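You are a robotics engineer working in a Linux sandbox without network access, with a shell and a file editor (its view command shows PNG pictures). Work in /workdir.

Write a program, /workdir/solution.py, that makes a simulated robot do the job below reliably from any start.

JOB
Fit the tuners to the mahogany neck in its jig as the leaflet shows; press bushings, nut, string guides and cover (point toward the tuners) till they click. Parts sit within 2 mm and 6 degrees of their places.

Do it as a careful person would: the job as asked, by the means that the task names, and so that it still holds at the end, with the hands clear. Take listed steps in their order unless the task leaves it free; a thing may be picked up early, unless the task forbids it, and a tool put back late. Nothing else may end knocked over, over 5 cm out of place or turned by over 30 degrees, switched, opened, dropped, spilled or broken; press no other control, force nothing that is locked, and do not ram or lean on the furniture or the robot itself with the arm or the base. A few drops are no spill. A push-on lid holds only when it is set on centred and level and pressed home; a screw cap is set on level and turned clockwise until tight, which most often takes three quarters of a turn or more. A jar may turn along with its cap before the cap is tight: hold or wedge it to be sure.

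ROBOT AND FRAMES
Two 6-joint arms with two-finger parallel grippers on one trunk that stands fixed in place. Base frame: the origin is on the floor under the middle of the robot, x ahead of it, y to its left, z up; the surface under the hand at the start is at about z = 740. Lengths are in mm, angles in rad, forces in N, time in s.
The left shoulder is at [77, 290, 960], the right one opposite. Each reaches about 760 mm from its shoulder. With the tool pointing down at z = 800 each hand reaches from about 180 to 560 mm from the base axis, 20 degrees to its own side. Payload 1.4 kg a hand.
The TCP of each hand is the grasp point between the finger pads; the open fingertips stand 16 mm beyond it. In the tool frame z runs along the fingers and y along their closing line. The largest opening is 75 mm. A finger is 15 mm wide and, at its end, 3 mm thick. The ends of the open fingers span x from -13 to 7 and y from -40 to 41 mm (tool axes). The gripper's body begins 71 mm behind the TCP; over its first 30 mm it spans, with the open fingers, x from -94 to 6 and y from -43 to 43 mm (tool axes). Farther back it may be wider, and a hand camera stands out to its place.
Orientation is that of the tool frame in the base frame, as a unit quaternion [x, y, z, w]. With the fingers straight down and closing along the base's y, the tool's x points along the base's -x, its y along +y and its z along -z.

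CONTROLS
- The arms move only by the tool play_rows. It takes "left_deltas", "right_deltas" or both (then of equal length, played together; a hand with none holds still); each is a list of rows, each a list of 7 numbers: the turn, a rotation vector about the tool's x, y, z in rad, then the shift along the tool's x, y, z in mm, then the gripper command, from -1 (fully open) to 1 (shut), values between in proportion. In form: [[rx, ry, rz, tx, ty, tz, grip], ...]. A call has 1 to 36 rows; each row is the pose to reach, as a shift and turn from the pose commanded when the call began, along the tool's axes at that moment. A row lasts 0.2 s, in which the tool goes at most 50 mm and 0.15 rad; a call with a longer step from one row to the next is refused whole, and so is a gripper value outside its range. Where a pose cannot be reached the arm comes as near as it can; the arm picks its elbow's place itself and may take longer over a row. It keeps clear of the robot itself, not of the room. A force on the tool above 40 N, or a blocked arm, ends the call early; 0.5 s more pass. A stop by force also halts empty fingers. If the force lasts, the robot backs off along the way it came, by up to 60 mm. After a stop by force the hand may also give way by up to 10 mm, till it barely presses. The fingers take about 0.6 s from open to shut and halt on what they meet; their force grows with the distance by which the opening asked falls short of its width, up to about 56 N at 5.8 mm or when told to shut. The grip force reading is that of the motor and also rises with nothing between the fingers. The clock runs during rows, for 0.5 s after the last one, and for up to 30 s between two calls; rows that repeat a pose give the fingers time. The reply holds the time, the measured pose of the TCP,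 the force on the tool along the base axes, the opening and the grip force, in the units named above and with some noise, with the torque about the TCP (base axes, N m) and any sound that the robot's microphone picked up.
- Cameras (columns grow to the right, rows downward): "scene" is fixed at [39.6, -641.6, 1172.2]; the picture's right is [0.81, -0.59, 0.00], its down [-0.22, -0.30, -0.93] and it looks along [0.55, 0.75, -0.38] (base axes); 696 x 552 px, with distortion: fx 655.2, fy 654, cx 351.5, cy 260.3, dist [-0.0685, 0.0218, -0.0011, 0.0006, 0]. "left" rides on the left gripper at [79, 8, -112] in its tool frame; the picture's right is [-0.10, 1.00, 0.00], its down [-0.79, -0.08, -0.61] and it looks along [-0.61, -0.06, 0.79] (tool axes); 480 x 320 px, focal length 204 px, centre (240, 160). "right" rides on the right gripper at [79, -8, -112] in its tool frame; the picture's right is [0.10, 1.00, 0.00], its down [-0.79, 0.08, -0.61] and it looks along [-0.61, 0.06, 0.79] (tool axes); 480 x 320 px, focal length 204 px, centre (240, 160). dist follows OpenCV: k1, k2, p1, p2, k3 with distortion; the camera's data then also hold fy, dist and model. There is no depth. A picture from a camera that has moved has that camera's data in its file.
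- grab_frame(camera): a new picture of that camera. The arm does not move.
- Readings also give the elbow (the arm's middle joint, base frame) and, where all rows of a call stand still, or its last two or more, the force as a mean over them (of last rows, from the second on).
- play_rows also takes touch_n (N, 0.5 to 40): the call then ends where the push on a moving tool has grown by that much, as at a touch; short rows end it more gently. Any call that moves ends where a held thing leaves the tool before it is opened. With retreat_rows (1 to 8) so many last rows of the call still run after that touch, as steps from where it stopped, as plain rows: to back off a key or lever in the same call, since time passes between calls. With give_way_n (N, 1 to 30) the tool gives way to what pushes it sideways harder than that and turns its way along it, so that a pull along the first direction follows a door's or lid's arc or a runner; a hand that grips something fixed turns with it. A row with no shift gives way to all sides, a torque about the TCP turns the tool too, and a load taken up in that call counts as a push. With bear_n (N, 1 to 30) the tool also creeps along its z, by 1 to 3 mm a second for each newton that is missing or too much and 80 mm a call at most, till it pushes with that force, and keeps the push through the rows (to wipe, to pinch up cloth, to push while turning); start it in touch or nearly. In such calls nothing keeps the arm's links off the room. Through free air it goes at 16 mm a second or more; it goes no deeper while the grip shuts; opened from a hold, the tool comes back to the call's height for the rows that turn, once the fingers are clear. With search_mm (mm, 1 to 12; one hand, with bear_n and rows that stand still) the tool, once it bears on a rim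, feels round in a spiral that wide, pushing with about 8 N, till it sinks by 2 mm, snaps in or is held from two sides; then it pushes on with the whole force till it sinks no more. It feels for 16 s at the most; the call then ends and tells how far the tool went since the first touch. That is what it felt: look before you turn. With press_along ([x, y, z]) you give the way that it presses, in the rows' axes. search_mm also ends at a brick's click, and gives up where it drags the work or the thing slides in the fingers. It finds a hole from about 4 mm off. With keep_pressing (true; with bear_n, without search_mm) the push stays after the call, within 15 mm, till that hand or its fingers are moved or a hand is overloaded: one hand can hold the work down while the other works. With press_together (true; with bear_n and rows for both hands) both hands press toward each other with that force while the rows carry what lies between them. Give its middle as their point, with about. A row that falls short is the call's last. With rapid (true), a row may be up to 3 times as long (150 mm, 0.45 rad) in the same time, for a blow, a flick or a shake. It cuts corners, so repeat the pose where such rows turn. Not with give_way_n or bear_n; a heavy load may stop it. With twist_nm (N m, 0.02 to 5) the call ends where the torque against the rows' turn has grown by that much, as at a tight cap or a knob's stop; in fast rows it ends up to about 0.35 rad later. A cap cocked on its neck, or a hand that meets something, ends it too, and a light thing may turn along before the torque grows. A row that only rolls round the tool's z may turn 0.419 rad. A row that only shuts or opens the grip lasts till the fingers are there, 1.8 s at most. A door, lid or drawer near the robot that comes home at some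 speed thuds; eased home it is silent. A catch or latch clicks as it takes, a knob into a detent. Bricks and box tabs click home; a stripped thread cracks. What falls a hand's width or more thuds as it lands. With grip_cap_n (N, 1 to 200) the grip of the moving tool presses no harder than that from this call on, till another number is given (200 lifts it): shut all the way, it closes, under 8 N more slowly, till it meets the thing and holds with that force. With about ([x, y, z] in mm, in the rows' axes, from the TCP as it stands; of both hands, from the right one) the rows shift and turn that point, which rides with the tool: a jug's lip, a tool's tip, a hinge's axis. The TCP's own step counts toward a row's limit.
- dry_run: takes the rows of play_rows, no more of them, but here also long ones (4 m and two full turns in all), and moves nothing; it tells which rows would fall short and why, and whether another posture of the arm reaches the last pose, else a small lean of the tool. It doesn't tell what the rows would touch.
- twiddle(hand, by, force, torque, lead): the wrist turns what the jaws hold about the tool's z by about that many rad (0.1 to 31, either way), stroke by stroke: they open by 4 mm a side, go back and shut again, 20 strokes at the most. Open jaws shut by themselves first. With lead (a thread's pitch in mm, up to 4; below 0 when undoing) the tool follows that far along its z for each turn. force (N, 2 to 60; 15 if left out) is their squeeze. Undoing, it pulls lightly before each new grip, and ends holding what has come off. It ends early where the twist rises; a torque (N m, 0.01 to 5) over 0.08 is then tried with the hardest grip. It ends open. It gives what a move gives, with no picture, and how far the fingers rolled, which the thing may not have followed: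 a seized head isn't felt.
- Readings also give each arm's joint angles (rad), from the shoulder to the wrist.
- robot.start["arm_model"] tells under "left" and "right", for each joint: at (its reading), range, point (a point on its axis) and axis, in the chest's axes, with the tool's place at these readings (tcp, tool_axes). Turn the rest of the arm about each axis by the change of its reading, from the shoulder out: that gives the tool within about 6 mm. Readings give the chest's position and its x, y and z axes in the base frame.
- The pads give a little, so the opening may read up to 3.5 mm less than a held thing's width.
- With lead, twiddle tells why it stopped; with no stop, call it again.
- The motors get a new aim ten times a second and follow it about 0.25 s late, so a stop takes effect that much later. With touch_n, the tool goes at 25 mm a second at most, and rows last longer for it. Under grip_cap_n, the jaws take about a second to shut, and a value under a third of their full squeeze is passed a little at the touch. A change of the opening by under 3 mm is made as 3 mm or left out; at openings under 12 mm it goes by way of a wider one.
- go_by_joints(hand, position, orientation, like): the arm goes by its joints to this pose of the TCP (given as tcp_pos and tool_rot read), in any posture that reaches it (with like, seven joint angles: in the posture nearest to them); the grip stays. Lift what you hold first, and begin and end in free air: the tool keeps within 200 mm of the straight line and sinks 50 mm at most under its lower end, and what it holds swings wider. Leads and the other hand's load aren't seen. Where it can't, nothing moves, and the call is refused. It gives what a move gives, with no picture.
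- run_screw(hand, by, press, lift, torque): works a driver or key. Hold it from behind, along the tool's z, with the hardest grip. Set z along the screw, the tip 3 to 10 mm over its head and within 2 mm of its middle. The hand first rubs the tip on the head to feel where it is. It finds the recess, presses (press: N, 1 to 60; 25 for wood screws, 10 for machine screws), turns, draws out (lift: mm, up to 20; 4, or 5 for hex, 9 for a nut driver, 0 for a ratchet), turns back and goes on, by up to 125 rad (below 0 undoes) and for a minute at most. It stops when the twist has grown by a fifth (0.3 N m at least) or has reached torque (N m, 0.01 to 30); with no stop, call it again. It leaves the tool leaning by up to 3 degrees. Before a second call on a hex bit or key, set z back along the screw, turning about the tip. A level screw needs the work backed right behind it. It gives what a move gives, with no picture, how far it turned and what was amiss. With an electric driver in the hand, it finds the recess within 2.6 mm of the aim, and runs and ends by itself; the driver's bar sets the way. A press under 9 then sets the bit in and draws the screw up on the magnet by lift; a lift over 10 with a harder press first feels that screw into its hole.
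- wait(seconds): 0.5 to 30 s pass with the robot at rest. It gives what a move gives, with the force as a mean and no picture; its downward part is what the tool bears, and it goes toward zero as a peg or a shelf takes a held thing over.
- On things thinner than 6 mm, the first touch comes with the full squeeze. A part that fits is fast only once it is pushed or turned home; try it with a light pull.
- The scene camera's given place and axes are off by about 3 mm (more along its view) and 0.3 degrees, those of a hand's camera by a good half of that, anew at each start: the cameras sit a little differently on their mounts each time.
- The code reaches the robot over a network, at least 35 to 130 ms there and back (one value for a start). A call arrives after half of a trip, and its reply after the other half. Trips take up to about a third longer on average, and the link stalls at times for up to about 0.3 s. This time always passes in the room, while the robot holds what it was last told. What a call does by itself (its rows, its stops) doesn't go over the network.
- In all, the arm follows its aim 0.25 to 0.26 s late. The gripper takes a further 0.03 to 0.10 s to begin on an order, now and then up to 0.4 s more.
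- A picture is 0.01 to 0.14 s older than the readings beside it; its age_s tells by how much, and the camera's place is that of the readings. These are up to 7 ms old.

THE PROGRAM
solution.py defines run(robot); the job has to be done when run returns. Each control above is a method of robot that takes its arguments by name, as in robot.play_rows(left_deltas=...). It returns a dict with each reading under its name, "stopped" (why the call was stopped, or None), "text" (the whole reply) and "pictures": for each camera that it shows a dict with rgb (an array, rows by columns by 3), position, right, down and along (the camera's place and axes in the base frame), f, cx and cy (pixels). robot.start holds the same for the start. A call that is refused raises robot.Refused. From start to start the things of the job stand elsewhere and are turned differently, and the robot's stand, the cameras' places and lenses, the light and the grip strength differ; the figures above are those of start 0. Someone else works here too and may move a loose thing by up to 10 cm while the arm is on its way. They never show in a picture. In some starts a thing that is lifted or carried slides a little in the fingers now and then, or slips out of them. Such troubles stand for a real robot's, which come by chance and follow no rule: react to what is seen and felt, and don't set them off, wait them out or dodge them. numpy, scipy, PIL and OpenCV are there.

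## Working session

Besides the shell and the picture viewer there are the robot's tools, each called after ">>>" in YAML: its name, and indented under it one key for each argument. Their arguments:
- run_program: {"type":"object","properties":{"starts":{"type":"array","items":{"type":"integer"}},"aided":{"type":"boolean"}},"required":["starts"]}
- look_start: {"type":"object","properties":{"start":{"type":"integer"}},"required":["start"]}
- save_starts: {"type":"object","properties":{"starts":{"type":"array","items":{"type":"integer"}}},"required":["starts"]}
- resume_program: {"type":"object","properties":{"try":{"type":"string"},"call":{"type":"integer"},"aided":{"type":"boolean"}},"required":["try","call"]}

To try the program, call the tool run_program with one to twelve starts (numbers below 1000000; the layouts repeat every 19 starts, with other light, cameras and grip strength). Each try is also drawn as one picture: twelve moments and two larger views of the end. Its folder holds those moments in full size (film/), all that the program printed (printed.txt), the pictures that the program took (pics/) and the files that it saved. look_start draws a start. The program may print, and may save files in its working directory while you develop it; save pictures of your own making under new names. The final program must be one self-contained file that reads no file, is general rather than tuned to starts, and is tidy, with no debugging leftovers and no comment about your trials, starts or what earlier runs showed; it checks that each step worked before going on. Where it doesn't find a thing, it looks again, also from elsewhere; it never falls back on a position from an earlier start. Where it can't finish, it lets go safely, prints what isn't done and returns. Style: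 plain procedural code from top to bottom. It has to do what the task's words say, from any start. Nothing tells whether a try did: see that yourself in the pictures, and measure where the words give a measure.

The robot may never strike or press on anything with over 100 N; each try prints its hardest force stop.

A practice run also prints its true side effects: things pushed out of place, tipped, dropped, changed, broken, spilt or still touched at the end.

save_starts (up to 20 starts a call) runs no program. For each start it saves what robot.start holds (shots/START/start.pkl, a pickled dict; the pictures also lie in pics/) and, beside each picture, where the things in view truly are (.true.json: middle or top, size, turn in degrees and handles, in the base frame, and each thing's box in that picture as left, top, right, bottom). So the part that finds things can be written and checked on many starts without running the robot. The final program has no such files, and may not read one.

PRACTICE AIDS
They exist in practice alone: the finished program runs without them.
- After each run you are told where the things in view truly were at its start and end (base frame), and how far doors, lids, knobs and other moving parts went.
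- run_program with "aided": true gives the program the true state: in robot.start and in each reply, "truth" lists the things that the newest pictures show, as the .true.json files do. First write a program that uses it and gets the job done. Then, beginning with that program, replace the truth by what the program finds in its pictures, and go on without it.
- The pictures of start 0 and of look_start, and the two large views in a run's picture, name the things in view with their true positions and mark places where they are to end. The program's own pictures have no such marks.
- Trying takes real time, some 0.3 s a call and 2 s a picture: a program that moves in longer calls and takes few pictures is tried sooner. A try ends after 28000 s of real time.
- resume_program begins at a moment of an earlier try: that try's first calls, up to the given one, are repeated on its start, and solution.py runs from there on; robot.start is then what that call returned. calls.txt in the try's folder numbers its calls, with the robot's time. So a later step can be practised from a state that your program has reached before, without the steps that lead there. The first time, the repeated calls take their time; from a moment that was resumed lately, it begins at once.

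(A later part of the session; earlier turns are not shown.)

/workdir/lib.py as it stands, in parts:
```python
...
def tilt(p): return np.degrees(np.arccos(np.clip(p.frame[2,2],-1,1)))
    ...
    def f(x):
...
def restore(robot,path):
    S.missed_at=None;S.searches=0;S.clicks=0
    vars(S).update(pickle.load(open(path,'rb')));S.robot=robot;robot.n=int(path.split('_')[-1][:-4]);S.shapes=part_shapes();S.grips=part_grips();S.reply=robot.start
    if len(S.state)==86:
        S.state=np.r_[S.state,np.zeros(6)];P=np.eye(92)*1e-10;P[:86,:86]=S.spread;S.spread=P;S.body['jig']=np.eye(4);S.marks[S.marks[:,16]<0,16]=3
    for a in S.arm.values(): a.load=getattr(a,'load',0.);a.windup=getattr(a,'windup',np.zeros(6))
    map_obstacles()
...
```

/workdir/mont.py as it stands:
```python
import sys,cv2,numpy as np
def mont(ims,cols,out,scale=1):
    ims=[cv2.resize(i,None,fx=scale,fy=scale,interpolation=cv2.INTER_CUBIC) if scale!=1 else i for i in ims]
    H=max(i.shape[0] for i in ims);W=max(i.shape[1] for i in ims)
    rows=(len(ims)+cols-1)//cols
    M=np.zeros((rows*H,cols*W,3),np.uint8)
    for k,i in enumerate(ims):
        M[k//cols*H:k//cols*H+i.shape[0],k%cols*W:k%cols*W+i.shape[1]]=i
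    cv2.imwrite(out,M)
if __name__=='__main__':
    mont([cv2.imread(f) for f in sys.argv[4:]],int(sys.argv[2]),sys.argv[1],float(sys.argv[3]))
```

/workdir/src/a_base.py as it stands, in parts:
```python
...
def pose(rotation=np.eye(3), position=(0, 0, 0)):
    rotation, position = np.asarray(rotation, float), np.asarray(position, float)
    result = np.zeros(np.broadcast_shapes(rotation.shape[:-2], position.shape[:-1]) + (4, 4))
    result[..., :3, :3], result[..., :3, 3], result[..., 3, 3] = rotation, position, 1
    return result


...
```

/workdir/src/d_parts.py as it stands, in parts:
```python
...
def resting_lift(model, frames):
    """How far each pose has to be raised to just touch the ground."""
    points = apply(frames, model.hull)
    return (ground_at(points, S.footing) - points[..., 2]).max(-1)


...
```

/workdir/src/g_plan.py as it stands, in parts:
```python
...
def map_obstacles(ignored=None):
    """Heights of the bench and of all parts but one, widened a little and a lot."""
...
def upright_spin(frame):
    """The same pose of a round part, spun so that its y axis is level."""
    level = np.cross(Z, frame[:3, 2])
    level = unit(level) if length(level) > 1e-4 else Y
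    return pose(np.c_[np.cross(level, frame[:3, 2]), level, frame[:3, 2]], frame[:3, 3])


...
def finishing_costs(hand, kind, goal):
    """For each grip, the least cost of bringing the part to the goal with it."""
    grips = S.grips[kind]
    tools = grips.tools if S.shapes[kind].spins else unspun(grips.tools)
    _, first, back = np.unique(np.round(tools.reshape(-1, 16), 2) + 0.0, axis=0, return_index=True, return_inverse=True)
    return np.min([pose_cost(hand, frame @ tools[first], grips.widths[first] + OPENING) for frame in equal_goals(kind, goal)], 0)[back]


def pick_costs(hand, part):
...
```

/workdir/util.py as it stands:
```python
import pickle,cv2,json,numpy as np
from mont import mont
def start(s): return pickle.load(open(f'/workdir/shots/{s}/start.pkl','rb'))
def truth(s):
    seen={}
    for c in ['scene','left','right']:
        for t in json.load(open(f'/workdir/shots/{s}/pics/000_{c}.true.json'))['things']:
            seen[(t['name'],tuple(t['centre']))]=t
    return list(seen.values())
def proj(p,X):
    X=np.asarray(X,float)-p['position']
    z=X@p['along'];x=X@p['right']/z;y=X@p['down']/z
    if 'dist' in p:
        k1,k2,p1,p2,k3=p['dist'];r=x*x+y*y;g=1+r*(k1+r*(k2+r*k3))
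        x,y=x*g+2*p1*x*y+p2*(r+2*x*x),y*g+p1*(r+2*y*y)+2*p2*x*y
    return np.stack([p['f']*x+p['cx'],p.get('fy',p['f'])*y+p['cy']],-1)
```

```bash
cd /workdir && cat src/d_parts.py
```

```text
# ---------------------------------------------------------------- the parts' shapes

IVORY, BRASS, DARK, STEEL, MIRROR = range(5)
PEGS = [(0, y, 3.0, 753.0) for y in np.linspace(-238, 4, 6)] + [(0, y, 4.5, 756.0) for y in (56, 104)]


def sphere_directions(count):
    height = 1 - (2 * np.arange(count) + 1) / count
    angle = np.arange(count) * np.pi * (3 - 5**0.5)
    return np.c_[np.sqrt(1 - height**2) * np.cos(angle), np.sqrt(1 - height**2) * np.sin(angle), height]


SIGHTS = sphere_directions(300)


def solid(material, outline, levels, frame=np.eye(4)):
    """A convex solid: the outline, scaled and raised as each (scale, height) of the levels says."""
    rings = np.array([apply(frame, np.c_[np.array(outline) * scale, np.full(len(outline), height)]) for scale, height in levels])
    following = np.roll(rings, -1, 1)
    faces = list(np.stack([rings[:-1], following[:-1], following[1:], rings[1:]], 2).reshape(-1, 4, 3))
    faces += [rings[0, ::-1], rings[-1]]
    normals = np.array([unit(np.cross(face, np.roll(face, -1, 0)).sum(0)) for face in faces])
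    offsets = np.array([face[0] @ normal for face, normal in zip(faces, normals)])
    return Record(material=material, faces=faces, normals=normals, offsets=offsets, corners=rings.reshape(-1, 3))


def turned_solid(material, levels, frame=np.eye(4)):
    return solid(material, circle(0, 0, 0.987, 0, 16)[:, :2], levels, frame)


def rounded(wide, long, radius):
    angles = np.repeat(np.arange(4), 3) * 90 * DEG + np.tile([0, 45, 90], 4) * DEG
    signs = np.repeat([[1, 1], [-1, 1], [-1, -1], [1, -1]], 3, 0)
    return signs * [wide - radius, long - radius] + radius * np.c_[np.cos(angles), np.sin(angles)]


def block(material, x, y, wide, long, bottom, top):
    return solid(material, np.array(rectangle(x, y, wide, long, 0))[:, :2], [(1, bottom), (1, top)])


def hidden(solids, points, sights):
    """For each line of sight and each point, whether one of the solids is in the way."""
    result = np.zeros((len(sights), len(points)), bool)
    for body in solids:
        slope = (sights @ body.normals.T + 1e-7).astype(np.float32)[:, None]
        crossing = (body.offsets - 0.03 - points @ body.normals.T).astype(np.float32) / slope
        result |= np.where(slope < 0, crossing, 0).max(-1) < np.where(slope > 0, crossing, np.inf).min(-1)
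    return result


def shape(solids, centre, spacing, **facts):
    """Samples of a part's surface and edges, and the directions from which each can be seen.

    Among the facts, spins counts the turns about z that look alike (0 for a round part), and rests lists
    the attitudes to set it down in: the direction that then points up, and how many degrees it may be off.
    """
    skin, edges = [], []
    for body in solids:
        triangles = np.array([(face[0], face[k], face[k + 1], normal) for face, normal in zip(body.faces, body.normals)
                              for k in range(1, len(face) - 1)])
        first, second = triangles[:, 1] - triangles[:, 0], triangles[:, 2] - triangles[:, 0]
        areas = np.cumsum(length(np.cross(first, second)) / 2)
        count = np.arange(int(areas[-1] / spacing**2) + 1) + 0.5
        which = np.searchsorted(areas, count * areas[-1] / len(count))
        shares = np.outer(count, [0.7549, 0.5698]) % 1
        shares = np.where(shares.sum(1, keepdims=True) > 1, 1 - shares, shares)
        points = triangles[which, 0] + shares[:, :1] * first[which] + shares[:, 1:] * second[which]
        skin.append(np.c_[points, triangles[which, 3], np.full(len(count), body.material)])
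        sides = {}
        for face, normal in zip(body.faces, body.normals):
            for start, end in zip(face, np.roll(face, -1, 0)):
                sides.setdefault(tuple(sorted((tuple(start), tuple(end)))), []).append(normal)
        for (start, end), normals in sides.items():
            step = np.subtract(end, start)
            count = max(round(length(step) / (1.5 * spacing)), 1)
            if length(step) > 0.3:
                edges += [np.r_[start + step * (k + 0.5) / count, unit(step), normals[0], normals[1], length(step) / count]
                          for k in range(count)]
    skin, edges = np.vstack(skin), np.array(edges)
    skin_seen = ~hidden(solids, skin[:, :3] + 0.05 * skin[:, 3:6], SIGHTS)
    edge_seen = ~hidden(solids, edges[:, :3] + 0.05 * (edges[:, 6:9] + edges[:, 9:12]), SIGHTS)
    outer, outer_edges = skin_seen.any(0), edge_seen.any(0)
    corners = np.vstack([body.corners for body in solids])
    hull = np.vstack([corners[np.unique((corners @ SIGHTS.T).argmax(0))], skin[outer, :3][::outer.sum() // 70 + 1]])
    return Record(solids=solids, centre=np.array(centre, float), patch=spacing**2, skin=skin[outer], edges=edges[outer_edges],
                  skin_seen=skin_seen[:, outer], edge_seen=edge_seen[:, outer_edges], hull=hull,
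                  radius=length(corners - centre).max(), **facts)


def with_up(up):
    """The shortest turn that makes this direction of a part point up."""
    axis = np.cross(unit(up), Z)
    return turn((unit(axis) if length(axis) > 1e-6 else X) * np.arccos(np.clip(unit(up)[2], -1, 1)))


def attitudes(resting, leaning, yaws):
    """Orientations in which a part may lie, and for each whether it would rest so on level ground."""
    ups = np.array([with_up(np.array(up, float)) for up in [*resting, *leaning]])
    spins = turn(np.outer(np.radians(yaws), Z))
    return Record(rotations=(spins[None] @ ups[:, None]).reshape(-1, 3, 3), resting=unit(np.array(resting, float)),
                  level=np.repeat(np.arange(len(ups)) < len(resting), len(spins)))


def tipped(degrees, toward=(0,)):
    return [(np.sin(a) * np.cos(b), np.sin(a) * np.sin(b), np.cos(a)) for a in np.radians(degrees) for b in np.radians(toward)]


def tuner_shape(offset):
    """Origin under the post, x toward the button, whose shaft lies this far to the side."""
    shaft = pose(turn(Y * np.pi / 2), (0, offset, 5.4))
    solids = [solid(STEEL, rounded(9.8, 11.8, 3.5), [(1, 0), (1, 10.1)]), turned_solid(STEEL, [(4.1, 10.1), (4.1, 13.4)]),
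              turned_solid(STEEL, [(2.9, 13.4), (2.9, 36.4)]), turned_solid(STEEL, [(1.55, 9.8), (1.55, 26.5)], shaft),
              solid(IVORY, rounded(6.95, 8.95, 4.6), [(1, 3.7), (1, 7.3)], pose(position=(33.25, offset, 0)))]
    side = np.sign(offset)
    leaning = tipped((18, 36), range(0, 360, 45)) + tipped((56, 80, 105), range(0, 360, 60))
    return shape(solids, (33.5, offset, 5), 2.0, weight=(2, 0, 8), spins=1, colour=IVORY, scatter=5, rests=[(Z, 28)],
                 attitudes=attitudes([Z, X, side * Y], leaning, range(0, 360, 8)))


def part_shapes():
    bushing = [turned_solid(BRASS, [(4.55, 0), (4.55, 5.9)]), turned_solid(BRASS, [(7.04, 5.9), (7.04, 7.8), (6.5, 9)]),
               turned_solid(DARK, [(3.1, -0.08), (3.1, 9.08)])]
    guide = [turned_solid(STEEL, [(1.3, 0), (1.85, 0.8), (1.85, 6.4)]), turned_solid(STEEL, [(3.5, 6.4), (3.5, 12.5)]),
             turned_solid(STEEL, [(5.65, 12.5), (5.65, 15.8)])]
    nut = [block(IVORY, 0, 0, 21.5, 2.45, 0, 9.6)]
    cover = [block(DARK, 0, 0, 3.7, 10.65, 0, 6.1),
             solid(IVORY, [(0, -21.1), (7.1, -13.9), (10.6, 15), (-10.6, 15), (-7.1, -13.9)], [(1, 6.1), (1, 8.95)])]
    rolled_nut = [(x, *np.array(up)[[0, 2]]) for x in (-0.25, 0, 0.25) for up in tipped(range(-60, 91, 30))]
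    return {
        "far tuner": tuner_shape(-6.0), "near tuner": tuner_shape(6.0),
        "bushing": shape(bushing, (0, 0, 6), 1.2, weight=(0, 0, 6), spins=0, colour=BRASS, scatter=4,
                         rests=[(Z, 20), (*tipped((63,)), 30)],
                         attitudes=attitudes(tipped((0, 63, 180)), tipped((15, 30, 45, 80, 95, 115, 135, 158)), range(0, 360, 15))),
        "guide": shape(guide, (0, 0, 10), 1.1, weight=(0, 0, 11.5), spins=0, colour=STEEL, scatter=6, rests=[(*tipped((73,)), 36)],
                       attitudes=attitudes(tipped((73, 180)), tipped((0, 20, 40, 57, 90, 108, 128, 155)), range(0, 360, 12))),
        "nut": shape(nut, (0, 0, 5), 1.8, weight=(0, 0, 5), spins=2, colour=IVORY, scatter=10, rests=[(Z, 16), (Y, 36), (-Y, 36)],
                     attitudes=attitudes([Y, Z], rolled_nut, range(0, 180, 5))),
        "cover": shape(cover, (0, 0, 7.5), 1.7, weight=(0, 0, 6), spins=1, colour=IVORY, scatter=6,
                       rests=[(Z, 14), *((up, 60) for up in tipped((38, -38)))],
                       attitudes=attitudes([Z, -Z], tipped((14, 28, 42, 60), range(0, 360, 45)), range(0, 360, 10))),
    }


# ---------------------------------------------------------------- finding parts in pictures

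MAP_CORNER, MAP_SIZE = np.array([-330, -450]), (660, 1130)
# Tones of the surfaces behind the parts, and how far they vary.
BACKDROP = {"mat": (0, 0, 0, 0.035, 0.035, 0.14), "wood": (0.53, -0.08, -0.2, 0.05, 0.06, 0.16),
            "jig": (0.43, -0.18, 0.45, 0.04, 0.07, 0.16), "nest": (-0.2, 0.62, -0.1, 0.1, 0.1, 0.2),
            "mahogany": (0.7, -0.06, -0.2, 0.08, 0.07, 0.2), "dim": (0.55, -0.15, -0.7, 0.16, 0.2, 0.4),
            "any": (0.3, 0, 0, 2, 2, 2)}


def ground_blocks():
    """What parts may rest on, as (outline of the top, backdrop of top and sides), from low to high."""
    blocks = [(np.array(rectangle(x, 0, 1000, 2000, TABLE)), TABLE, "any", "any") for x in (TABLE_FRONT - 998, 1215)]
    for name, top, side in (("strip", "wood", "dim"), ("board", "wood", "dim"), ("jig", "jig", "dim"),
                            ("nest", "nest", "nest"), ("cork", "dim", "dim")):
        body, *slab = SLABS[name]
        frame = S.body[body]
        blocks.append((apply(frame, np.array(rectangle(*slab))), 754 if slab[-1] > 754 else TABLE, top, side))
        if name == "strip":
            blocks += [(apply(frame, circle(*peg, 8)), 749, "jig", "dim") for peg in PEGS]
    head = [(k * x, y, HEAD_TOP) for k in (1, -1) for x, y in HEAD_SIDE] + [(k * 22, NUT_EDGE, HEAD_TOP) for k in (1, -1)]
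    shank = [(k * neck_half_width(y), y, FINGERBOARD_TOP) for k in (1, -1) for y in (NUT_EDGE, NECK_END)]
    if S.cradle is not None:
        blocks.append((apply(S.cradle, np.array(rectangle(0, 235, 34, 312, 0))), TABLE, "any", "any"))
    if S.neck_known:
        neck = S.body["neck"]
        tops = ((head, "mahogany"), (rectangle(0, 101.5, 21.5, 4.4, 22), "dim"), (shank, "any"), (rectangle(0, 121, 21.5, 15, FINGERBOARD_TOP), "dim"))
        blocks += [(apply(neck, np.array(outline)), neck[2, 3] + 13 * (name == "dim"), name, "dim" if name == "dim" else "any") for outline, name in tops]
    return blocks


def fill(image, pixels, value):
    hull = cv2.convexHull(np.round(np.clip(pixels, -9e3, 9e3) * 16).astype(np.int32))
    cv2.fillConvexPoly(image, hull, value, shift=4)


def map_ground():
    S.ground = np.full(MAP_SIZE, TABLE, np.float32)
    for outline, _, _, _ in ground_blocks():
        fill(S.ground, (outline[:, :2] - MAP_CORNER)[:, ::-1], float(outline[:, 2].mean()))
    S.footing = cv2.erode(S.ground, np.ones((3, 3)))


def ground_at(points, ground=None):
    cells = np.clip((points[..., :2] - MAP_CORNER + 0.5).astype(int), 0, np.subtract(MAP_SIZE, 1))
    return (S.ground if ground is None else ground)[cells[..., 0], cells[..., 1]]


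def silhouette(camera, points):
    """Pixels of a convex set of points, cut off where it passes behind the camera."""
    depth = project(camera, points)[1] - 15
    front, back = np.nonzero((depth[:, None] > 0) & (depth[None] <= 0))
    cuts = points[front] + (points[back] - points[front]) * (depth[front] / (depth[front] - depth[back]))[:, None]
    return project(camera, np.vstack([points[depth > 0], cuts]))[0]


def evidence(view):
    """For each material, a map of how well each pixel speaks for it rather than for the bare bench."""
    if getattr(view, "maps", None) is not None:
        return view.maps
    labels = np.zeros(PICTURE, np.uint8)
    for outline, foot, top, side in ground_blocks():
        for points, name in ((np.vstack([outline, outline * [1, 1, 0] + foot * Z]), side), (outline, top)):
            pixels = silhouette(view.camera, points)
            if len(pixels):
                fill(labels, pixels, list(BACKDROP).index(name))
    table = np.array(list(BACKDROP.values()), np.float32)[labels]
    mean = cv2.GaussianBlur(table[..., :3], (0, 0), 1.1)
    variance = cv2.GaussianBlur(table[..., :3] ** 2 + table[..., 3:] ** 2, (0, 0), 1.1) - mean**2
    tone, rgb = cv2.GaussianBlur(view.tone, (0, 0), 0.6), cv2.GaussianBlur(view.rgb, (0, 0), 0.6)
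    grain = (2.2 / (rgb[..., [0, 2, 1]] + 2)) ** 2
    away = tone - mean
    away[..., 2] = np.where(away[..., 2] < 0, away[..., 2] / 4, away[..., 2])
    strange = np.clip((np.sqrt(np.sum(away**2 / (variance + grain), -1)) - 1.8) / 1.8, 0, 1)
    red, blue, light = np.moveaxis(tone, -1, 0)

    def within(value, low, high, margin):
        return np.clip(np.minimum(value - low, high - value) / margin + 1, 0, 1)

    glare = within(rgb[..., 1], 238, 999, 20)
    ivory = within(red, 0.24, 0.35, 0.08) * within(blue, -0.06, 0.13, 0.07) * (0.6 + 0.4 * within(light, 0.2, 9, 0.5))
    brass = within(blue, -9, -0.3, 0.17) * within(red, 0.1, 0.8, 0.2)
    steel = within(red, 0.17, 0.33, 0.1) * within(blue, 0.11, 0.3, 0.1)
    ivory, brass, steel = np.maximum(ivory, glare * (blue > -0.05)), np.maximum(brass, glare * 0.8), np.maximum(steel, glare * (blue > 0.05))
    dark = within(light, -9, -0.9, 0.6)
    view.maps = np.array([strange * (1.7 * ivory + 0.3) - 1, strange * (1.7 * brass + 0.3) - 1, 1.2 * dark - 0.4,
                          strange * (0.8 * steel + 0.8) - 0.6, strange * (0.6 - 0.4 * ivory * (light > 0.2)) - 0.12], np.float32)
    view.maps[:, (labels == list(BACKDROP).index("any")) | (view.mask > 0)] = 0
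    view.slopes = np.dstack([cv2.Sobel(np.sqrt(view.rgb + 2), cv2.CV_32F, *order, scale=1 / 8) for order in ((1, 0), (0, 1))])
    return view.maps


def choose(weights, count):
    """For each row, so many columns drawn evenly by weight, and the weight that each then stands for."""
    total = weights.sum(1) + 1e-9
    running = np.cumsum(weights, 1) / total[:, None] + np.arange(len(weights))[:, None]
    wanted = (np.arange(count) + 0.5) / count + np.arange(len(weights))[:, None]
    index = np.searchsorted(running.ravel(), wanted) - weights.shape[1] * np.arange(len(weights))[:, None]
    return np.clip(index, 0, weights.shape[1] - 1), total / count


def sights_of(model, frames, view):
    """The direction to the camera in each part frame, and the nearest tabulated direction."""
    sight = unit(apply(inverse(frames), view.camera[None, :3, 3])[:, 0] - model.weight)
    return sight, (sight @ SIGHTS.T).argmax(1)


def visible_skin(model, frames, view, count):
    """Points spread evenly over what shows of the part, their materials, and the area of each."""
    sight, nearest = sights_of(model, frames, view)
    facing = sight @ model.skin[:, 3:6].T
    index, area = choose(np.maximum(facing, 0) * model.skin_seen[nearest] * model.patch, count)
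    skin = model.skin[index]
    mirrored = 2 * np.take_along_axis(facing, index, 1)[..., None] * skin[..., 3:6] - sight[:, None]
    low = (skin[..., 6] == STEEL) & (np.sum(mirrored * frames[:, None, 2, :3], -1) < 0.05)
    return apply(frames, skin[..., :3]), np.where(low, MIRROR, skin[..., 6]).astype(int), area


def visible_edges(model, frames, view, count):
    """Points spread along the part's outline and creases, their directions, and the length of each."""
    sight, nearest = sights_of(model, frames, view)
    edges = model.edges
    first, second = sight @ edges[:, 6:9].T > 0, sight @ edges[:, 9:12].T > 0
    crease = np.sum(edges[:, 6:9] * edges[:, 9:12], 1) < 0.5
    shown = ((first != second) + 0.5 * (first & second & crease)) * model.edge_seen[nearest]
    index, step = choose(shown * edges[:, 12] * np.sqrt(np.maximum(1 - (sight @ edges[:, 3:6].T) ** 2, 0)), count)
    return apply(frames, edges[index, :3]), edges[index, 3:6] @ np.swapaxes(frames[:, :3, :3], 1, 2), step


def resting_lift(model, frames):
    """How far each pose has to be raised to just touch the ground."""
    points = apply(frames, model.hull)
    return (ground_at(points, S.footing) - points[..., 2]).max(-1)


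def resolution(view, point):
    return FOCAL / max(project(view.camera, point)[1], 1)


def in_sight(view, point, margin=0.0):
    pixel, depth = project(view.camera, np.asarray(point, float))
    border = 3 + margin * FOCAL / max(depth, 1)
    return (depth > 30 and np.all(pixel > border) and np.all(pixel < np.array(PICTURE[::-1]) - border)
            and not view.mask[int(pixel[1]), int(pixel[0])])


def rough_poses(model, views, spot, count):
    """The poses near a spot that best fit the colours in the views, trying all attitudes."""
    rotations, level = model.attitudes.rotations, model.attitudes.level
    near = ground_at(spot + np.vstack([circle(0, 0, share * (model.radius + 4), 0, 24) for share in (0.3, 0.6, 1)]))
    if np.ptp(near) < 1:
        keep = level | (np.arange(len(level)) % 3 == 0)
        rotations, level = rotations[keep], level[keep]
    steps = np.linspace(-model.scatter, model.scatter, 7)
    shifts = np.array([(x, y, 0) for x in steps for y in steps if np.hypot(x, y) < 1.1 * model.scatter])
    frames = pose(rotations, spot - rotations @ model.centre)
    hull = apply(frames, model.hull).astype(np.float32)
    lifts = np.stack([(ground_at(hull + shift, S.footing) - hull[..., 2]).max(1) for shift in shifts.astype(np.float32)], 1)
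    middle = np.median(lifts, 1, keepdims=True)
    frames, score = shifted(frames, middle * Z), 0
    for view in views:
        points, material, area = visible_skin(model, frames, view, 48)
        centres = spot + shifts + lifts[..., None] * Z
        moves = project(view.camera, centres)[0] - project(view.camera, spot + middle[..., None] * Z)[0]
        pixels = project(view.camera, points)[0][:, None].astype(np.float32) + moves[:, :, None].astype(np.float32)
        pixels[..., 1] = np.clip(pixels[..., 1], 0, PICTURE[0] - 1) + (PICTURE[0] * material[:, None]).astype(np.float32)
        maps = evidence(view).reshape(-1, PICTURE[1])
        score = score + sample(maps, pixels).sum(-1) * area[:, None] * min(resolution(view, spot), 1.5)
    best = score.argmax(1)
    rows = np.arange(len(best))
    frames, score = shifted(frames, shifts[best] + (lifts[rows, best][:, None] - middle) * Z), score[rows, best]
    chosen = []
    marks = apply(frames, model.hull[::len(model.hull) // 8]) if model.spins else apply(frames, np.outer([0, 12], Z))
    for wanted, quota in ((level, count // 2), (~level, count)):
        left = np.where(wanted, score, -np.inf)
        while len(chosen) < quota and left.max() > -np.inf:
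            chosen.append(left.argmax())
            left[length(marks - marks[chosen[-1]]).max(1) < 0.2 * model.radius + 1] = -np.inf
    return frames[chosen], level[chosen]


def edge_errors(model, frames, view, reach, count=72):
    """Matches the part's edges in a view; gives their points, gains, errors in pixels and merits."""
    points, tangents, step = visible_edges(model, frames, view, count)
    pixels, normals, gain, _ = edge_geometry(view.camera, points, tangents)
    steps = np.arange(-np.ceil(reach) - 1, np.ceil(reach) + 1.1, 1.0 if reach > 2.5 else 0.5)
    slopes = np.dstack([sample(view.slopes[..., k:k + 3].copy(), pixels[:, :, None] + normals[:, :, None] * steps[:, None]).reshape(-1, len(steps), 3)
                        for k in (0, 3)]).reshape(-1, len(steps), 2, 3)
    flat = normals.reshape(-1, 1, 2, 1).astype(np.float32)
    across = length(slopes[:, :, 0] * flat[:, :, 0] + slopes[:, :, 1] * flat[:, :, 1])
    clarity = across**2 / (np.sum(slopes**2, (2, 3)) + 0.02)
    merit = clarity**2 * across / (across + 0.5) * np.exp(-0.5 * (steps / reach) ** 2) * (abs(steps) <= reach)
    error, merit = best_peaks(across, merit, steps)
    free = sample(view.mask, pixels, cv2.INTER_NEAREST) == 0
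    return points, gain, error.reshape(free.shape), merit.reshape(free.shape) * free, step[:, None] * free


def refine(model, views, frames, prior, rests=True, reaches=(3.0, 2.2, 1.5, 1.0, 0.8)):
    """Pulls the poses onto the edges in the views; the prior is each pose's information matrix."""
    total = np.zeros((len(frames), 6))
    for reach in reaches:
        hub = apply(frames, np.array([model.weight], float))
        slopes, errors, weights, scales = [], [], [], []
        for view in views:
            evidence(view)
            size = resolution(view, hub[0, 0])
            points, gain, error, merit, step = edge_errors(model, frames, view, max(reach * size, 1.5))
            slopes.append(np.concatenate([np.cross(points - hub, gain), gain], -1))
            errors.append(error)
            weights.append(merit * step * size / 3)
            scales.append(np.full(error.shape, max(reach * size / 3, 0.45)))
        slopes, errors, weights, scales = (np.concatenate(each, 1) for each in (slopes, errors, weights, scales))
        fixed, pull = prior + np.diag([20, 20, 20, 0.1, 0.1, 0.1]), -np.einsum("hij,hj->hi", np.broadcast_to(prior, (len(frames), 6, 6)), total)
        fixed = np.broadcast_to(fixed, (len(frames), 6, 6)).copy()
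        if rests:
            fixed[:, 5, 5] += np.where(prior[..., 0, 0] > 1e3, 30, 1)
            pull[:, 5] += np.where(prior[..., 0, 0] > 1e3, 30, 1) * np.clip(resting_lift(model, frames), -2, 2)
        move = np.zeros((len(frames), 6))
        for _ in range(3):
            weight = weights / (scales**2 + (errors - np.einsum("hni,hi->hn", slopes, move)) ** 2)
            weighted = np.swapaxes(slopes * weight[..., None], 1, 2)
            move = np.linalg.solve(fixed + weighted @ slopes, pull[..., None] + weighted @ errors[..., None])[..., 0]
        total += move
        spin = turn(move[:, :3])
        frames = pose(spin @ frames[:, :3, :3], np.einsum("hij,hj->hi", spin, frames[:, :3, 3] - hub[:, 0]) + hub[:, 0] + move[:, 3:])
    return frames


def appraise(model, views, frames):
    """For each pose: the evidence for it, and the shares of its colours and of its edges that fit."""
    colour = area_seen = edges = length_seen = 1e-6
    for view in views:
        maps, size = evidence(view), resolution(view, frames[0, :3, 3])
        points, material, area = visible_skin(model, frames, view, 240)
        pixels = project(view.camera, points)[0]
        area = area * min(size, 1.5)
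        area_seen = area_seen + area * np.sum((sample(view.mask, pixels, cv2.INTER_NEAREST) == 0) * np.where(material == MIRROR, 0.3, 1), 1)
        pixels[..., 1] = np.clip(pixels[..., 1], 0, PICTURE[0] - 1) + PICTURE[0] * material
        colour = colour + area * sample(maps.reshape(-1, PICTURE[1]), pixels).sum(1)
        _, _, error, merit, step = edge_errors(model, frames, view, 1.5, 120)
        step = step * min(size, 1.5)
        edges = edges + np.sum(merit * np.exp(-(error / (0.5 + 0.25 * size)) ** 2) * step, 1)
        length_seen = length_seen + step.sum(1)
    return colour + 4 * (edges - 0.15 * length_seen), colour / area_seen, edges / length_seen


def views_on(views, spot, count=3):
    """The few views that show a spot best."""
    showing = [view for view in views if in_sight(view, spot, 6)]
    return sorted(showing, key=lambda view: length(view.camera[:3, 3] - spot) + 60 * (not in_sight(view, spot, 25)))[:count]


def identify(kinds, views, spot):
    """The part of one of these kinds that best explains what the views show at a spot."""
    best = None
    for kind in kinds:
        model = S.shapes[kind]
        frames, level = rough_poses(model, views, spot, 16)
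        prior = np.where(level[:, None, None], np.diag([3e4, 3e4, 0, 0, 0, 0]), np.diag([8.0, 8, 0, 0, 0, 0]))
        frames = refine(model, views, frames, prior)
        score, colour, edges = appraise(model, views, frames)
        uneven = np.ptp(ground_at(apply(frames, model.hull * 1.2 - 0.2 * np.array(model.weight))), axis=1) > 1
        score -= abs(score) * (np.where(level, 0, np.where(uneven, 0.03, 0.12)) + 0.05 * np.maximum(abs(resting_lift(model, frames)) - 1, 0))
        k = score.argmax()
        if best is None or score[k] > best.score:
            best = Record(kind=kind, frame=frames[k], level=level[k], score=score[k], colour=colour[k], edges=edges[k], fitted=False)
    return best


def spots_of(views, material, size, least, area):
    """Places on the bench where a material shows in the views, the clearest first."""
    grid = np.stack(np.meshgrid(np.arange(*area[0], 1.5), np.arange(*area[1], 1.5), indexing="ij"), -1)
    points = np.dstack([grid, ground_at(grid, S.footing) + 6])
    total, weights = 0, 0.02
    for view in views:
        pixels, depth = project(view.camera, points)
        weight = (depth > 30) * (sample(view.mask, pixels, cv2.INTER_NEAREST) == 0) * (200 / length(points - view.camera[:3, 3])) ** 5
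        total, weights = total + weight * np.maximum(sample(evidence(view)[material], pixels), 0), weights + weight
    smooth = cv2.GaussianBlur(total / weights, (0, 0), size / 1.5)
    peaks = (smooth >= cv2.dilate(smooth, np.ones((9, 9)))) & (smooth > least)
    return points[peaks][np.argsort(-smooth[peaks])]


def middle_of(part):
    return apply(part.frame, np.array([S.shapes[part.kind].weight], float))[0]


def distance_to(part, point):
    model = S.shapes[part.kind]
    return length((apply(part.frame, model.skin[:, :3]) - point)[:, :2]).min()


def find_parts(views, area, kinds=None, known=()):
    """All parts that the views show within an area, ((least x, greatest x), (least y, greatest y))."""
    found = []
    for material, size, least in ((IVORY, 5, 0.18), (BRASS, 3.5, 0.2), (STEEL, 3, 0.13)):
        wanted = [kind for kind, model in S.shapes.items() if model.colour == material and (kinds is None or kind in kinds)]
        for spot in spots_of(views, material, size, least, area) if wanted else []:
            showing = views_on(views, spot)
            if not showing or any(distance_to(part, spot) < 3 for part in [*found, *known]):
                continue
            part = identify(wanted, showing, spot)
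            if abs(resting_lift(S.shapes[part.kind], part.frame)) < 4 and part.colour > 0.15 and part.edges > 0.12 and part.colour + 3 * part.edges > 0.95:
                found.append(part)
    kept = []
    for part in sorted(found, key=lambda part: -part.score):
        if all(distance_to(better, middle_of(part)) > 2.5 for better in [*kept, *known]):
            kept.append(part)
    return kept
```

```bash
cd /workdir && cat src/f_survey.py lib.py show.py ed.py
```

```text
# ---------------------------------------------------------------- getting to know the bench

def view_of(hand, target, distance, **options):
    tool, cost = viewpoint(hand, np.array(target, float), distance, **options)
    if np.isinf(cost):
        raise Setback(f"the {hand} camera can't get there")
    travel(hand, tool)
    return look(hand)


def nest_sides_found(view):
    """How many of the nest's sides lie in the picture just where they should."""
    marks = outline_marks("jig", "nest", rectangle(*SLABS["nest"][1:]), 4)
    error, found = match_marks(view, view.camera, marks[:, :3], marks[:, 3:6], marks, np.full(len(marks), 3.0))
    return sum(np.mean((found & (abs(error) < 1))[marks[:, 3:6] @ way > 0.9]) > 0.35 for way in (X, Y, -X, -Y))


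def find_nest(hand, first):
    """Looks for the nest, centres the camera on it and ties the arm to the bench."""
    for guess in ((0, 0), (0, 0), (-100, -100), (-100, 100), (100, 100), (100, -100)):
        target = np.r_[guess, 762.0]
        for _ in range(4):
            travel(hand, viewpoint(hand, target, 290, steepness=15 * DEG)[0])
            view = snap(hand)
            middle = nest_in(view)
            if middle is None or length(middle[:2] - target[:2]) < 35:
                break
            target[:2] = middle[:2]
        if middle is None:
            continue
        if first:
            S.origin = S.origin + middle
            view.camera = shifted(view.camera, -middle)
        saved = S.state.copy(), S.spread.copy(), dict(S.body)
        if nest_sides_found(anchor(view)) == 4:
            return view
        S.state, S.spread, S.body = saved
    raise Setback("the nest wasn't found")


def measure_fingers(hand):
    """Sees the fingers against the bench at three openings."""
    shots = []
    for width in (75, 45, 20):
        set_fingers(hand, width)
        shots.append((snap(hand), S.arm[hand].width))
    fit_fingers(hand, shots)


SURVEY = {"right": [(0, -110), (-130, -150), (-130, -270), (0, -260), (130, -270), (130, -140), (120, 20), (-130, -30)],
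          "left": [(130, 130), (130, 300), (110, 460), (0, 480), (-130, 450), (-130, 330), (-130, 210), (-130, 90)]}
BENCH_AREAS = (((TABLE_FRONT, 80), (-90, 540)), ((TABLE_FRONT, 210), (-350, -90)))


def find_neck(views):
    """Finds the neck on its cradle by its post holes and fret markers."""
    dots = [(0, y, FINGERBOARD_TOP) for y in (187.5, 245.3, 297, 343, 452.5, 481.3, 506.5)]
    points, signs = np.array([(x, y, HEAD_TOP) for x, y in POSTS] + dots), np.r_[[-1] * 6, [1] * 7]
    guesses = np.array([(x, y, yaw) for x in range(90, 180, 2) for y in range(-50, 40, 2) for yaw in np.arange(-5, 5.1, 0.5) * DEG])
    frames = pose(turn(np.outer(guesses[:, 2], Z)), np.c_[guesses[:, :2], np.full(len(guesses), 764)])
    places, score = apply(frames, points).astype(np.float32), 0
    for view in views:
        light = view.tone[..., 2]
        blobs = (cv2.GaussianBlur(light, (0, 0), 1.5) - cv2.GaussianBlur(light, (0, 0), 5)) * (view.mask == 0)
        pixels, depth = project(view.camera, places)
        score = score + np.sum(sample(blobs, pixels) * signs * (depth > 20), 1)
    S.cradle, S.neck_known = frames[score.argmax()], True
    expect_body("neck", S.cradle, [0.002, 0.005, 0.01, 1.5, 1.5, 1.0])
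    S.marks = np.vstack([bench_marks(), neck_marks()])


def survey():
    """Ties both arms to the bench, and finds the neck and the loose parts."""
    S.shapes, S.parts, S.cradle, S.neck_known = part_shapes(), [], None, False
    S.grips, S.missed_at, S.searches, views = part_grips(), None, 0, []
    expect_bench()
    for hand in ("right", "left"):
        views.append(find_nest(hand, hand == "right"))
        measure_fingers(hand)
        views += [view_of(hand, (x, y, 750), 210) for x, y in SURVEY[hand]]
    views = [view for view in views if view.matches > 40]
    find_neck(views)
    map_ground()
    for area in BENCH_AREAS:
        S.parts += find_parts(views, area, known=S.parts)
    return views


def overview(targets, distance):
    """Pictures of these places on the bench, each by the hand that gets there most easily."""
    costs = [{hand: viewpoint(hand, np.r_[target, 750.0], distance)[1] + 0.004 * length(target + S.origin[:2] - [200, 300 * SIDE[hand]])
              for hand in HANDS} for target in targets]
    views = []
    for hand in sorted(HANDS, key=lambda each: each != S.active):
        for target, cost in zip(targets, costs):
            tool = viewpoint(hand, np.r_[target, 750.0], distance)[0]
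            if hand == min(cost, key=cost.get) and cost[hand] < np.inf and can_reach(hand, [tool]):
                travel(hand, tool)
                views.append(look(hand))
    return views


def recount(views, area):
    """Strikes off the loose parts that have left an area, and adds those that are new in it."""
    map_ground()
    for part in [part for part in S.parts if not part.fitted]:
        showing = views_on(views, middle_of(part))
        if showing and all(low < at < high for at, (low, high) in zip(middle_of(part), area)):
            seen = refit(part.kind, showing, part.frame, np.eye(3), [0.01, 0.01, 0.02, 1, 1, 0.1])
            if seen.colour < 0.1:
                S.parts.remove(part)
    found = find_parts(views, area, known=S.parts)
    S.parts += found
    note("recount", views=views, found=found)


def take_stock(kind):
    """Looks round the place where a part went missing, and all over if none of this kind is at hand."""
    if S.missed_at is not None:
        x, y = np.clip(S.missed_at[:2], [-90, -280], [110, 480])
        S.missed_at = None
        corners = [(x + i * 55, y + j * 55) for i, j in ((-1, -1), (1, -1), (1, 1), (-1, 1))]
        recount(overview(np.array(corners), 210), ((max(x - 140, TABLE_FRONT), min(x + 140, 215)), (max(y - 140, -400), min(y + 140, 620))))
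    if kind in S.shapes and not any(part.kind == kind and not part.fitted for part in S.parts):
        S.searches += 1
        targets = np.array(SURVEY["right"] + SURVEY["left"] + [(0, 0), (0, 160), (0, 320)]) + 45 * np.sin(S.searches * np.array([2.1, 1.3]))
        recount(overview(targets, 190), ((TABLE_FRONT, 215), (-400, 620)))
# development: loads the source parts into this namespace
import glob,pickle,sys,time
for f in sorted(glob.glob('/workdir/src/*.py')): exec(compile(open(f).read(),f,'exec'))
from mont import mont
from util import start,truth
np.set_printoptions(precision=2,suppress=True,linewidth=180)
def bgr(v,gamma=1): return np.ascontiguousarray((np.clip(v[:,:,::-1]/255.,0,1)**gamma*255).astype(np.uint8))
def replay(path,each=None):
    D=pickle.load(open(path,'rb'));cur={}
    begin(Record(start=D['start'],grab_frame=lambda camera:{'pictures':{camera:cur['p']}}));expect_bench();V=[];first=True
    for h in HANDS[::-1]:
        cur['p']=D['start']['pictures'][h];v=snap(h);n=nest_in(v)
        try: fit_fingers(h,[(v,S.arm[h].width)])
        except Setback as e: print(e)
        if n is None: print('no nest',h);continue
        if first: S.origin=S.origin+n;v=snap(h);first=False
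        anchor(v);V.append(v);v.tag='start';v.k=-1
    if each: each()
    for k,e in enumerate(D['log']):
        if e['cam']=='scene': continue
        take_readings(e['read']);cur['p']=e['pic'];v=look(e['cam']);v.tag=e['tag'];v.k=k;v.truth=e['truth'];V.append(v)
    return V
def draw(v,pts,col=(0,0,255),im=None,sc=1):
    if im is None: im=cv2.resize(bgr(v.rgb),None,fx=sc,fy=sc,interpolation=cv2.INTER_CUBIC)
    uv,z=project(v.camera,pts)
    for u,w in (uv[z>20]+.5)*sc-.5:
        if abs(u)+abs(w)<1e4: cv2.circle(im,(int(round(u)),int(round(w))),0 if sc<3 else 1,col,-1)
    return im
def markpts():
    F=np.array([S.body[n] for n in BODY_STATE])[S.marks[:,16].astype(int)]
    return np.einsum('nij,nj->ni',F[:,:3,:3],S.marks[:,:3])+F[:,:3,3]
def ortho(V,x0,x1,y0,y1,z,sc,F=np.eye(4),pw=6):
    # picture right = +y, down = +x (so that it is seen from above, unmirrored)
    gy,gx=np.meshgrid(np.arange(y0,y1,1/sc),np.arange(x0,x1,1/sc));P=apply(F,np.stack([gx,gy,gx*0+z],-1).reshape(-1,3)).reshape(gx.shape+(3,));A=0;W=1e-30
    for v in V:
        if v.matches<60: continue
        uv,d=project(v.camera,P);ok=(d>20)&(uv[...,0]>0)&(uv[...,0]<479)&(uv[...,1]>0)&(uv[...,1]<319)
        uv=uv.astype('f4');ok&=cv2.remap(v.mask,uv,None,0)==0
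        w=ok*((v.camera[2,3]-P[...,2])/np.maximum(d,20)**3*1e4)**pw
        A=A+cv2.remap(v.rgb,uv,None,cv2.INTER_CUBIC)*w[...,None];W=W+w
    return A/W[...,None]
def grid(im,x0,y0,sc,step=10):
    for k in range(int(np.ceil(y0/step)),int((y0+im.shape[1]/sc)/step)+1):
        u=int(round((k*step-y0)*sc));cv2.line(im,(u,0),(u,8),(0,255,255));cv2.putText(im,str(k*step),(u-10,20),0,.4,(0,255,255))
        for j in range(int(np.ceil(x0/step)),int((x0+im.shape[0]/sc)/step)+1):
            w=int(round((j*step-x0)*sc));cv2.drawMarker(im,(u,w),(0,255,255),0,3)
            cv2.putText(im,str(j*step),(2,w+4),0,.4,(0,255,255))
    return im
def slim(v): return Record(**{**vars(v),'rgb':v.rgb.astype(np.uint8),'tone':None,'mat':S.arm[v.hand].mat if not hasattr(v,'mat') else v.mat})
def fat(v):
    rgb=v.rgb.astype('f4');l=np.log(rgb+2)
    return Record(**{**vars(v),'rgb':rgb,'tone':np.dstack([l[...,0]-l[...,1],l[...,2]-l[...,1],l[...,1]])-v.mat})
def extra(r): return [l for l in r['text'].split('\n') if not l.startswith(('left_','right_','chest','time_s','left joints','right joints','head pan','truth'))]
def overlay(v,parts,c,half,out=200):
    uv,d=project(v.camera,np.array(c,float));r=half*204/d;k=out/(2*r);A=np.array([[k,0,out/2-.5-k*uv[0]],[0,k,out/2-.5-k*uv[1]]])
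    im=cv2.warpAffine(bgr(v.rgb,.8),A,(out,out),flags=cv2.INTER_CUBIC)
    for p in parts:
        P=visible_edges(S.shapes[p.kind],p.frame[None],v,110)[0][0]
        for u,w in project(v.camera,P)[0]*k+A[:,2]:
            if 0<=u<out-1 and 0<=w<out-1: im[int(w+.5),int(u+.5)]=(255,0,255)
    return im
def mid(p):
    C=np.vstack([b.corners for b in S.shapes[p.kind].solids]);return apply(p.frame,((C.min(0)+C.max(0))/2)[None])[0]
def dg(T): return np.r_[turn_of(T),T[:3,3]]
def tilt(p): return np.degrees(np.arccos(np.clip(p.frame[2,2],-1,1)))
def text(im,t): cv2.putText(im,t,(2,12),0,.42,(0,255,255));return im
LOG=[]
def note(what,**k):
    if not hasattr(S.robot,'n'): return
    def sl(v):
        v=slim(v);v.maps=v.slopes=None;return v
    e=dict(what=what,call=S.robot.n,**k)
    if 'view' in e: e['view']=sl(e['view'])
    if 'views' in e: e['views']=[sl(v) for v in e['views']]
    for n in ('part',):
        if n in e and e[n] is not None: e[n]=Record(**vars(e[n]))
    if 'found' in e: e['found']=[Record(**vars(p)) for p in e['found']]
    if what not in('settle','nudge','press'): e['truth']=S.robot.truth;e['body']=dict(S.body)
    LOG.append(e)
    def f(x):
        if isinstance(x,np.ndarray) and x.shape==(6,): return str(np.r_[x[:3]/DEG,x[3:]].round(1))
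        if isinstance(x,Record) and hasattr(x,'kind'): return '<%s %s t%.0f c%.2f e%.2f>'%(x.kind,x.frame[:3,3].round(1),tilt(x),getattr(x,'colour',0),getattr(x,'edges',0))
        if isinstance(x,Record) and hasattr(x,'matches'): return 'm%d/%.0f%%'%(x.matches,100*getattr(x,'share',0))
        if isinstance(x,Record): return ' '.join(f'{a}={f(b)}' for a,b in vars(x).items() if not (isinstance(b,np.ndarray) and b.ndim>1))
        if isinstance(x,list): return ','.join(map(f,x))
        if isinstance(x,float): return '%.2f'%x
        if isinstance(x,np.ndarray): return str(x.round(1))
        return str(x)
    with open('log.txt','a') as o: print(S.robot.n,what,*[f'{a}={f(b)}' for a,b in k.items()],file=o)
def checkpoint(name=None):
    d={k:v for k,v in vars(S).items() if k not in('robot','shapes','grips','obstacles','ground','footing','reply')}
    pickle.dump(d,open(f'ck_{S.robot.n}.pkl','wb'));note('checkpoint',name=name)
def restore(robot,path):
    S.missed_at=None;S.searches=0;S.clicks=0
    vars(S).update(pickle.load(open(path,'rb')));S.robot=robot;robot.n=int(path.split('_')[-1][:-4]);S.shapes=part_shapes();S.grips=part_grips();S.reply=robot.start
    if len(S.state)==86:
        S.state=np.r_[S.state,np.zeros(6)];P=np.eye(92)*1e-10;P[:86,:86]=S.spread;S.spread=P;S.body['jig']=np.eye(4);S.marks[S.marks[:,16]<0,16]=3
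    for a in S.arm.values(): a.load=getattr(a,'load',0.);a.windup=getattr(a,'windup',np.zeros(6))
    map_obstacles()
def savelog(): pickle.dump(dict(log=LOG,origin=S.origin,cradle=getattr(S,'cradle',None)),open('notes.pkl','wb'))
def tru(name,zmin=770):
    r=[]
    for t in S.robot.truth or []:
        p=[v for k,v in t.items() if k.startswith(('middle','centre','center','pos'))]
        if name in t['name'] and p and p[0][2]>zmin: r.append([round(a) for a in p[0]])
    return r
def trf(name,zmin=770): return str([(t['centre'],t.get('tilt'),t.get('foot_top_z')) for t in S.robot.truth or [] if name in t['name'] and t['centre'][2]>zmin])
def presstest(hand,tip,forces,name,eye=None,part=None):
    arm=S.arm[hand]
    start, angles, strain = arm.reading, arm.angles, -jacobian(hand, tip)[5] / STIFFNESS
    command = with_lag(hand, start, angles, arm.lag);c=S.clicks
    for force in forces:
        target = with_lag(hand, start, angles, arm.lag + force * strain)
        reply = play(hand, rows_for(hand, command, straight(command, target, 6) + [target] * 2))
        command=target
        note("ptest",view=look(eye) if eye else snap(hand),part=part,force=force,read=arm.force,moved=twist_between(start @ pose(position=tip), arm.reading @ pose(position=tip)),tr=trf(name))
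        if S.clicks>c or reply["stopped"]: break
    if not reply["stopped"]: play(hand, rows_for(hand, command, straight(command, start, 10)))
    arm.lag=np.zeros(6)
    note("ptest",view=look(eye) if eye else snap(hand),part=part,tr=trf(name))
from lib import *
def notes(run):
    import glob
    d=glob.glob(f'runs/{run}*')[0] if not os.path.isdir('runs/'+run) else 'runs/'+run
    D=pickle.load(open(d+'/notes.pkl','rb'));S.shapes=getattr(S,'shapes',None) or part_shapes();return D
import os
if __name__=='__main__':
    D=notes(sys.argv[1]);sel=sys.argv[2].split(',');lo,hi=(int(a) for a in sys.argv[3:5]) if len(sys.argv)>4 else (0,1e9);ims=[]
    full=os.environ.get('FULL');sz=int(os.environ.get('SZ',220))
    for e in D['log']:
        if not(e['what'] in sel or str(e['call']) in sel or sel==['all']) or not lo<=e['call']<=hi: continue
        for v in e.get('views',[e['view']] if 'view' in e else []):
            P=e.get('found') or ([e['part']] if e.get('part') is not None else [])
            if full or not P: im=bgr(v.rgb,.8)
            else: im=overlay(v,[] if os.environ.get('RAW') else P,mid(P[0]),S.shapes[P[0].kind].radius*(.75 if 'tuner' in P[0].kind else 1)+8,sz)
            ims.append(text(im,'%d %s'%(e['call'],e['what'])))
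    mont(ims,3 if ims[0].shape[1]>400 else min(len(ims),1400//sz),'v/a.png')
def edit(p,*pairs):
    p='/workdir/'+p;s=open(p).read()
    for a,b in pairs:
        if isinstance(a,tuple):
            i=s.index(a[0]);j=s.index(a[1],i) if a[1] else len(s);s=s[:i]+b+s[j:]
        else:
            assert s.count(a)==1,(p,a,s.count(a));s=s.replace(a,b)
    open(p,'w').write(s)
```

```bash
cd /workdir && cat > t2.py <<'E'
from show import *
class R: start={};Refused=Exception
for ck in sys.argv[1:]:
  restore(R(),'runs/%s.pkl'%ck);del S.robot.n;print(ck,S.origin)
  S.parts=[p for p in S.parts if p.frame[0,3]>-210]
  S.body['neck']=pose(position=770.3*Z)
  G={'bushing':(21,40,12.6),'guide':(19,70.2,9.6),'nut':(0,103.3,22),'cover':(0,74,10.9)}
  for p in S.parts:
    if p.fitted or p.kind not in G or p.kind=='bushing': continue
    if not S.shapes[p.kind].spins: p.frame=upright_spin(p.frame)
    map_obstacles(p);goal=S.body['neck']@pose(position=G[p.kind])
    print(p.kind,p.frame[:3,3].round(),'t%.0f'%tilt(p),'az %.0f'%np.degrees(np.arctan2(p.frame[1,2],p.frame[0,2])),'lift %.1f'%resting_lift(S.shapes[p.kind],p.frame))
    for h in HANDS:
        c=pick_costs(h,p);f=finishing_costs(h,p.kind,goal);k=(c+f).argmin();g=S.grips[p.kind]
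        T=p.frame@g.tools[k]
        print('   ',h,'pick min %.1f fin min %.1f direct %.1f = %.1f+%.1f (grip %.1f) w %.0f pitch %.0f'%(c.min(),f.min(),c[k]+f[k],c[k],f[k],g.costs[k],g.widths[k],np.degrees(np.arctan2(-T[2,0],-T[2,2]))))
E
python t2.py 017_start0/ck_87 015_start9/ck_87
```

```text
017_start0/ck_87 [485.61 -19.33   0.  ]
cover [-159.  278.  746.] t38 az -176 lift 0.3
    left pick min 0.0 fin min 0.9 direct 12.7 = 8.1+4.6 (grip 0.6) w 21 pitch 38
    right pick min inf fin min 1.9 direct inf = inf+inf (grip 2.6) w 36 pitch -178
nut [-97. 428. 740.] t0 az -173 lift 0.0
    left pick min 0.3 fin min 0.4 direct 1.7 = 0.8+0.9 (grip 0.6) w 43 pitch 18
    right pick min inf fin min 2.2 direct inf = inf+inf (grip 2.3) w 43 pitch 180
guide [-87. 145. 742.] t73 az 58 lift 0.0
    left pick min 0.0 fin min 0.5 direct inf = inf+inf (grip 1.1) w 11 pitch 107
    right pick min 1.6 fin min 1.1 direct inf = inf+inf (grip 1.1) w 11 pitch 107
guide [-167.  349.  742.] t73 az -157 lift -0.0
    left pick min 0.0 fin min 0.5 direct 7.6 = 5.8+1.9 (grip 0.6) w 11 pitch 31
    right pick min inf fin min 1.1 direct inf = inf+inf (grip 1.1) w 11 pitch 107
015_start9/ck_87 [537.42 -67.56   0.  ]
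cover [-102.  348.  746.] t38 az -34 lift 0.5
    left pick min inf fin min 3.1 direct inf = inf+inf (grip 2.6) w 36 pitch -177
    right pick min inf fin min 3.2 direct inf = inf+inf (grip 2.6) w 36 pitch -177
nut [-155.  443.  751.] t90 az -94 lift 0.1
    left pick min 2.3 fin min 1.2 direct inf = inf+inf (grip 2.3) w 43 pitch -90
    right pick min inf fin min 2.1 direct inf = inf+inf (grip 2.3) w 43 pitch -90
guide [-93. 232. 756.] t180 az 38 lift -0.1
    left pick min 2.0 fin min 1.2 direct inf = inf+inf (grip 1.1) w 11 pitch 0
    right pick min inf fin min 1.3 direct inf = inf+inf (grip 1.1) w 11 pitch 0
guide [-165.  232.  756.] t180 az 145 lift -0.1
    left pick min 2.0 fin min 1.2 direct inf = inf+inf (grip 1.1) w 11 pitch 0
    right pick min inf fin min 1.3 direct inf = inf+inf (grip 1.1) w 11 pitch 0
guide [  91. -204.  751.] t73 az 167 lift -0.0
    left pick min inf fin min 1.2 direct inf = inf+inf (grip 1.1) w 11 pitch 107
    right pick min 1.6 fin min 1.3 direct 8.2 = 1.9+6.4 (grip 0.6) w 11 pitch 43
```

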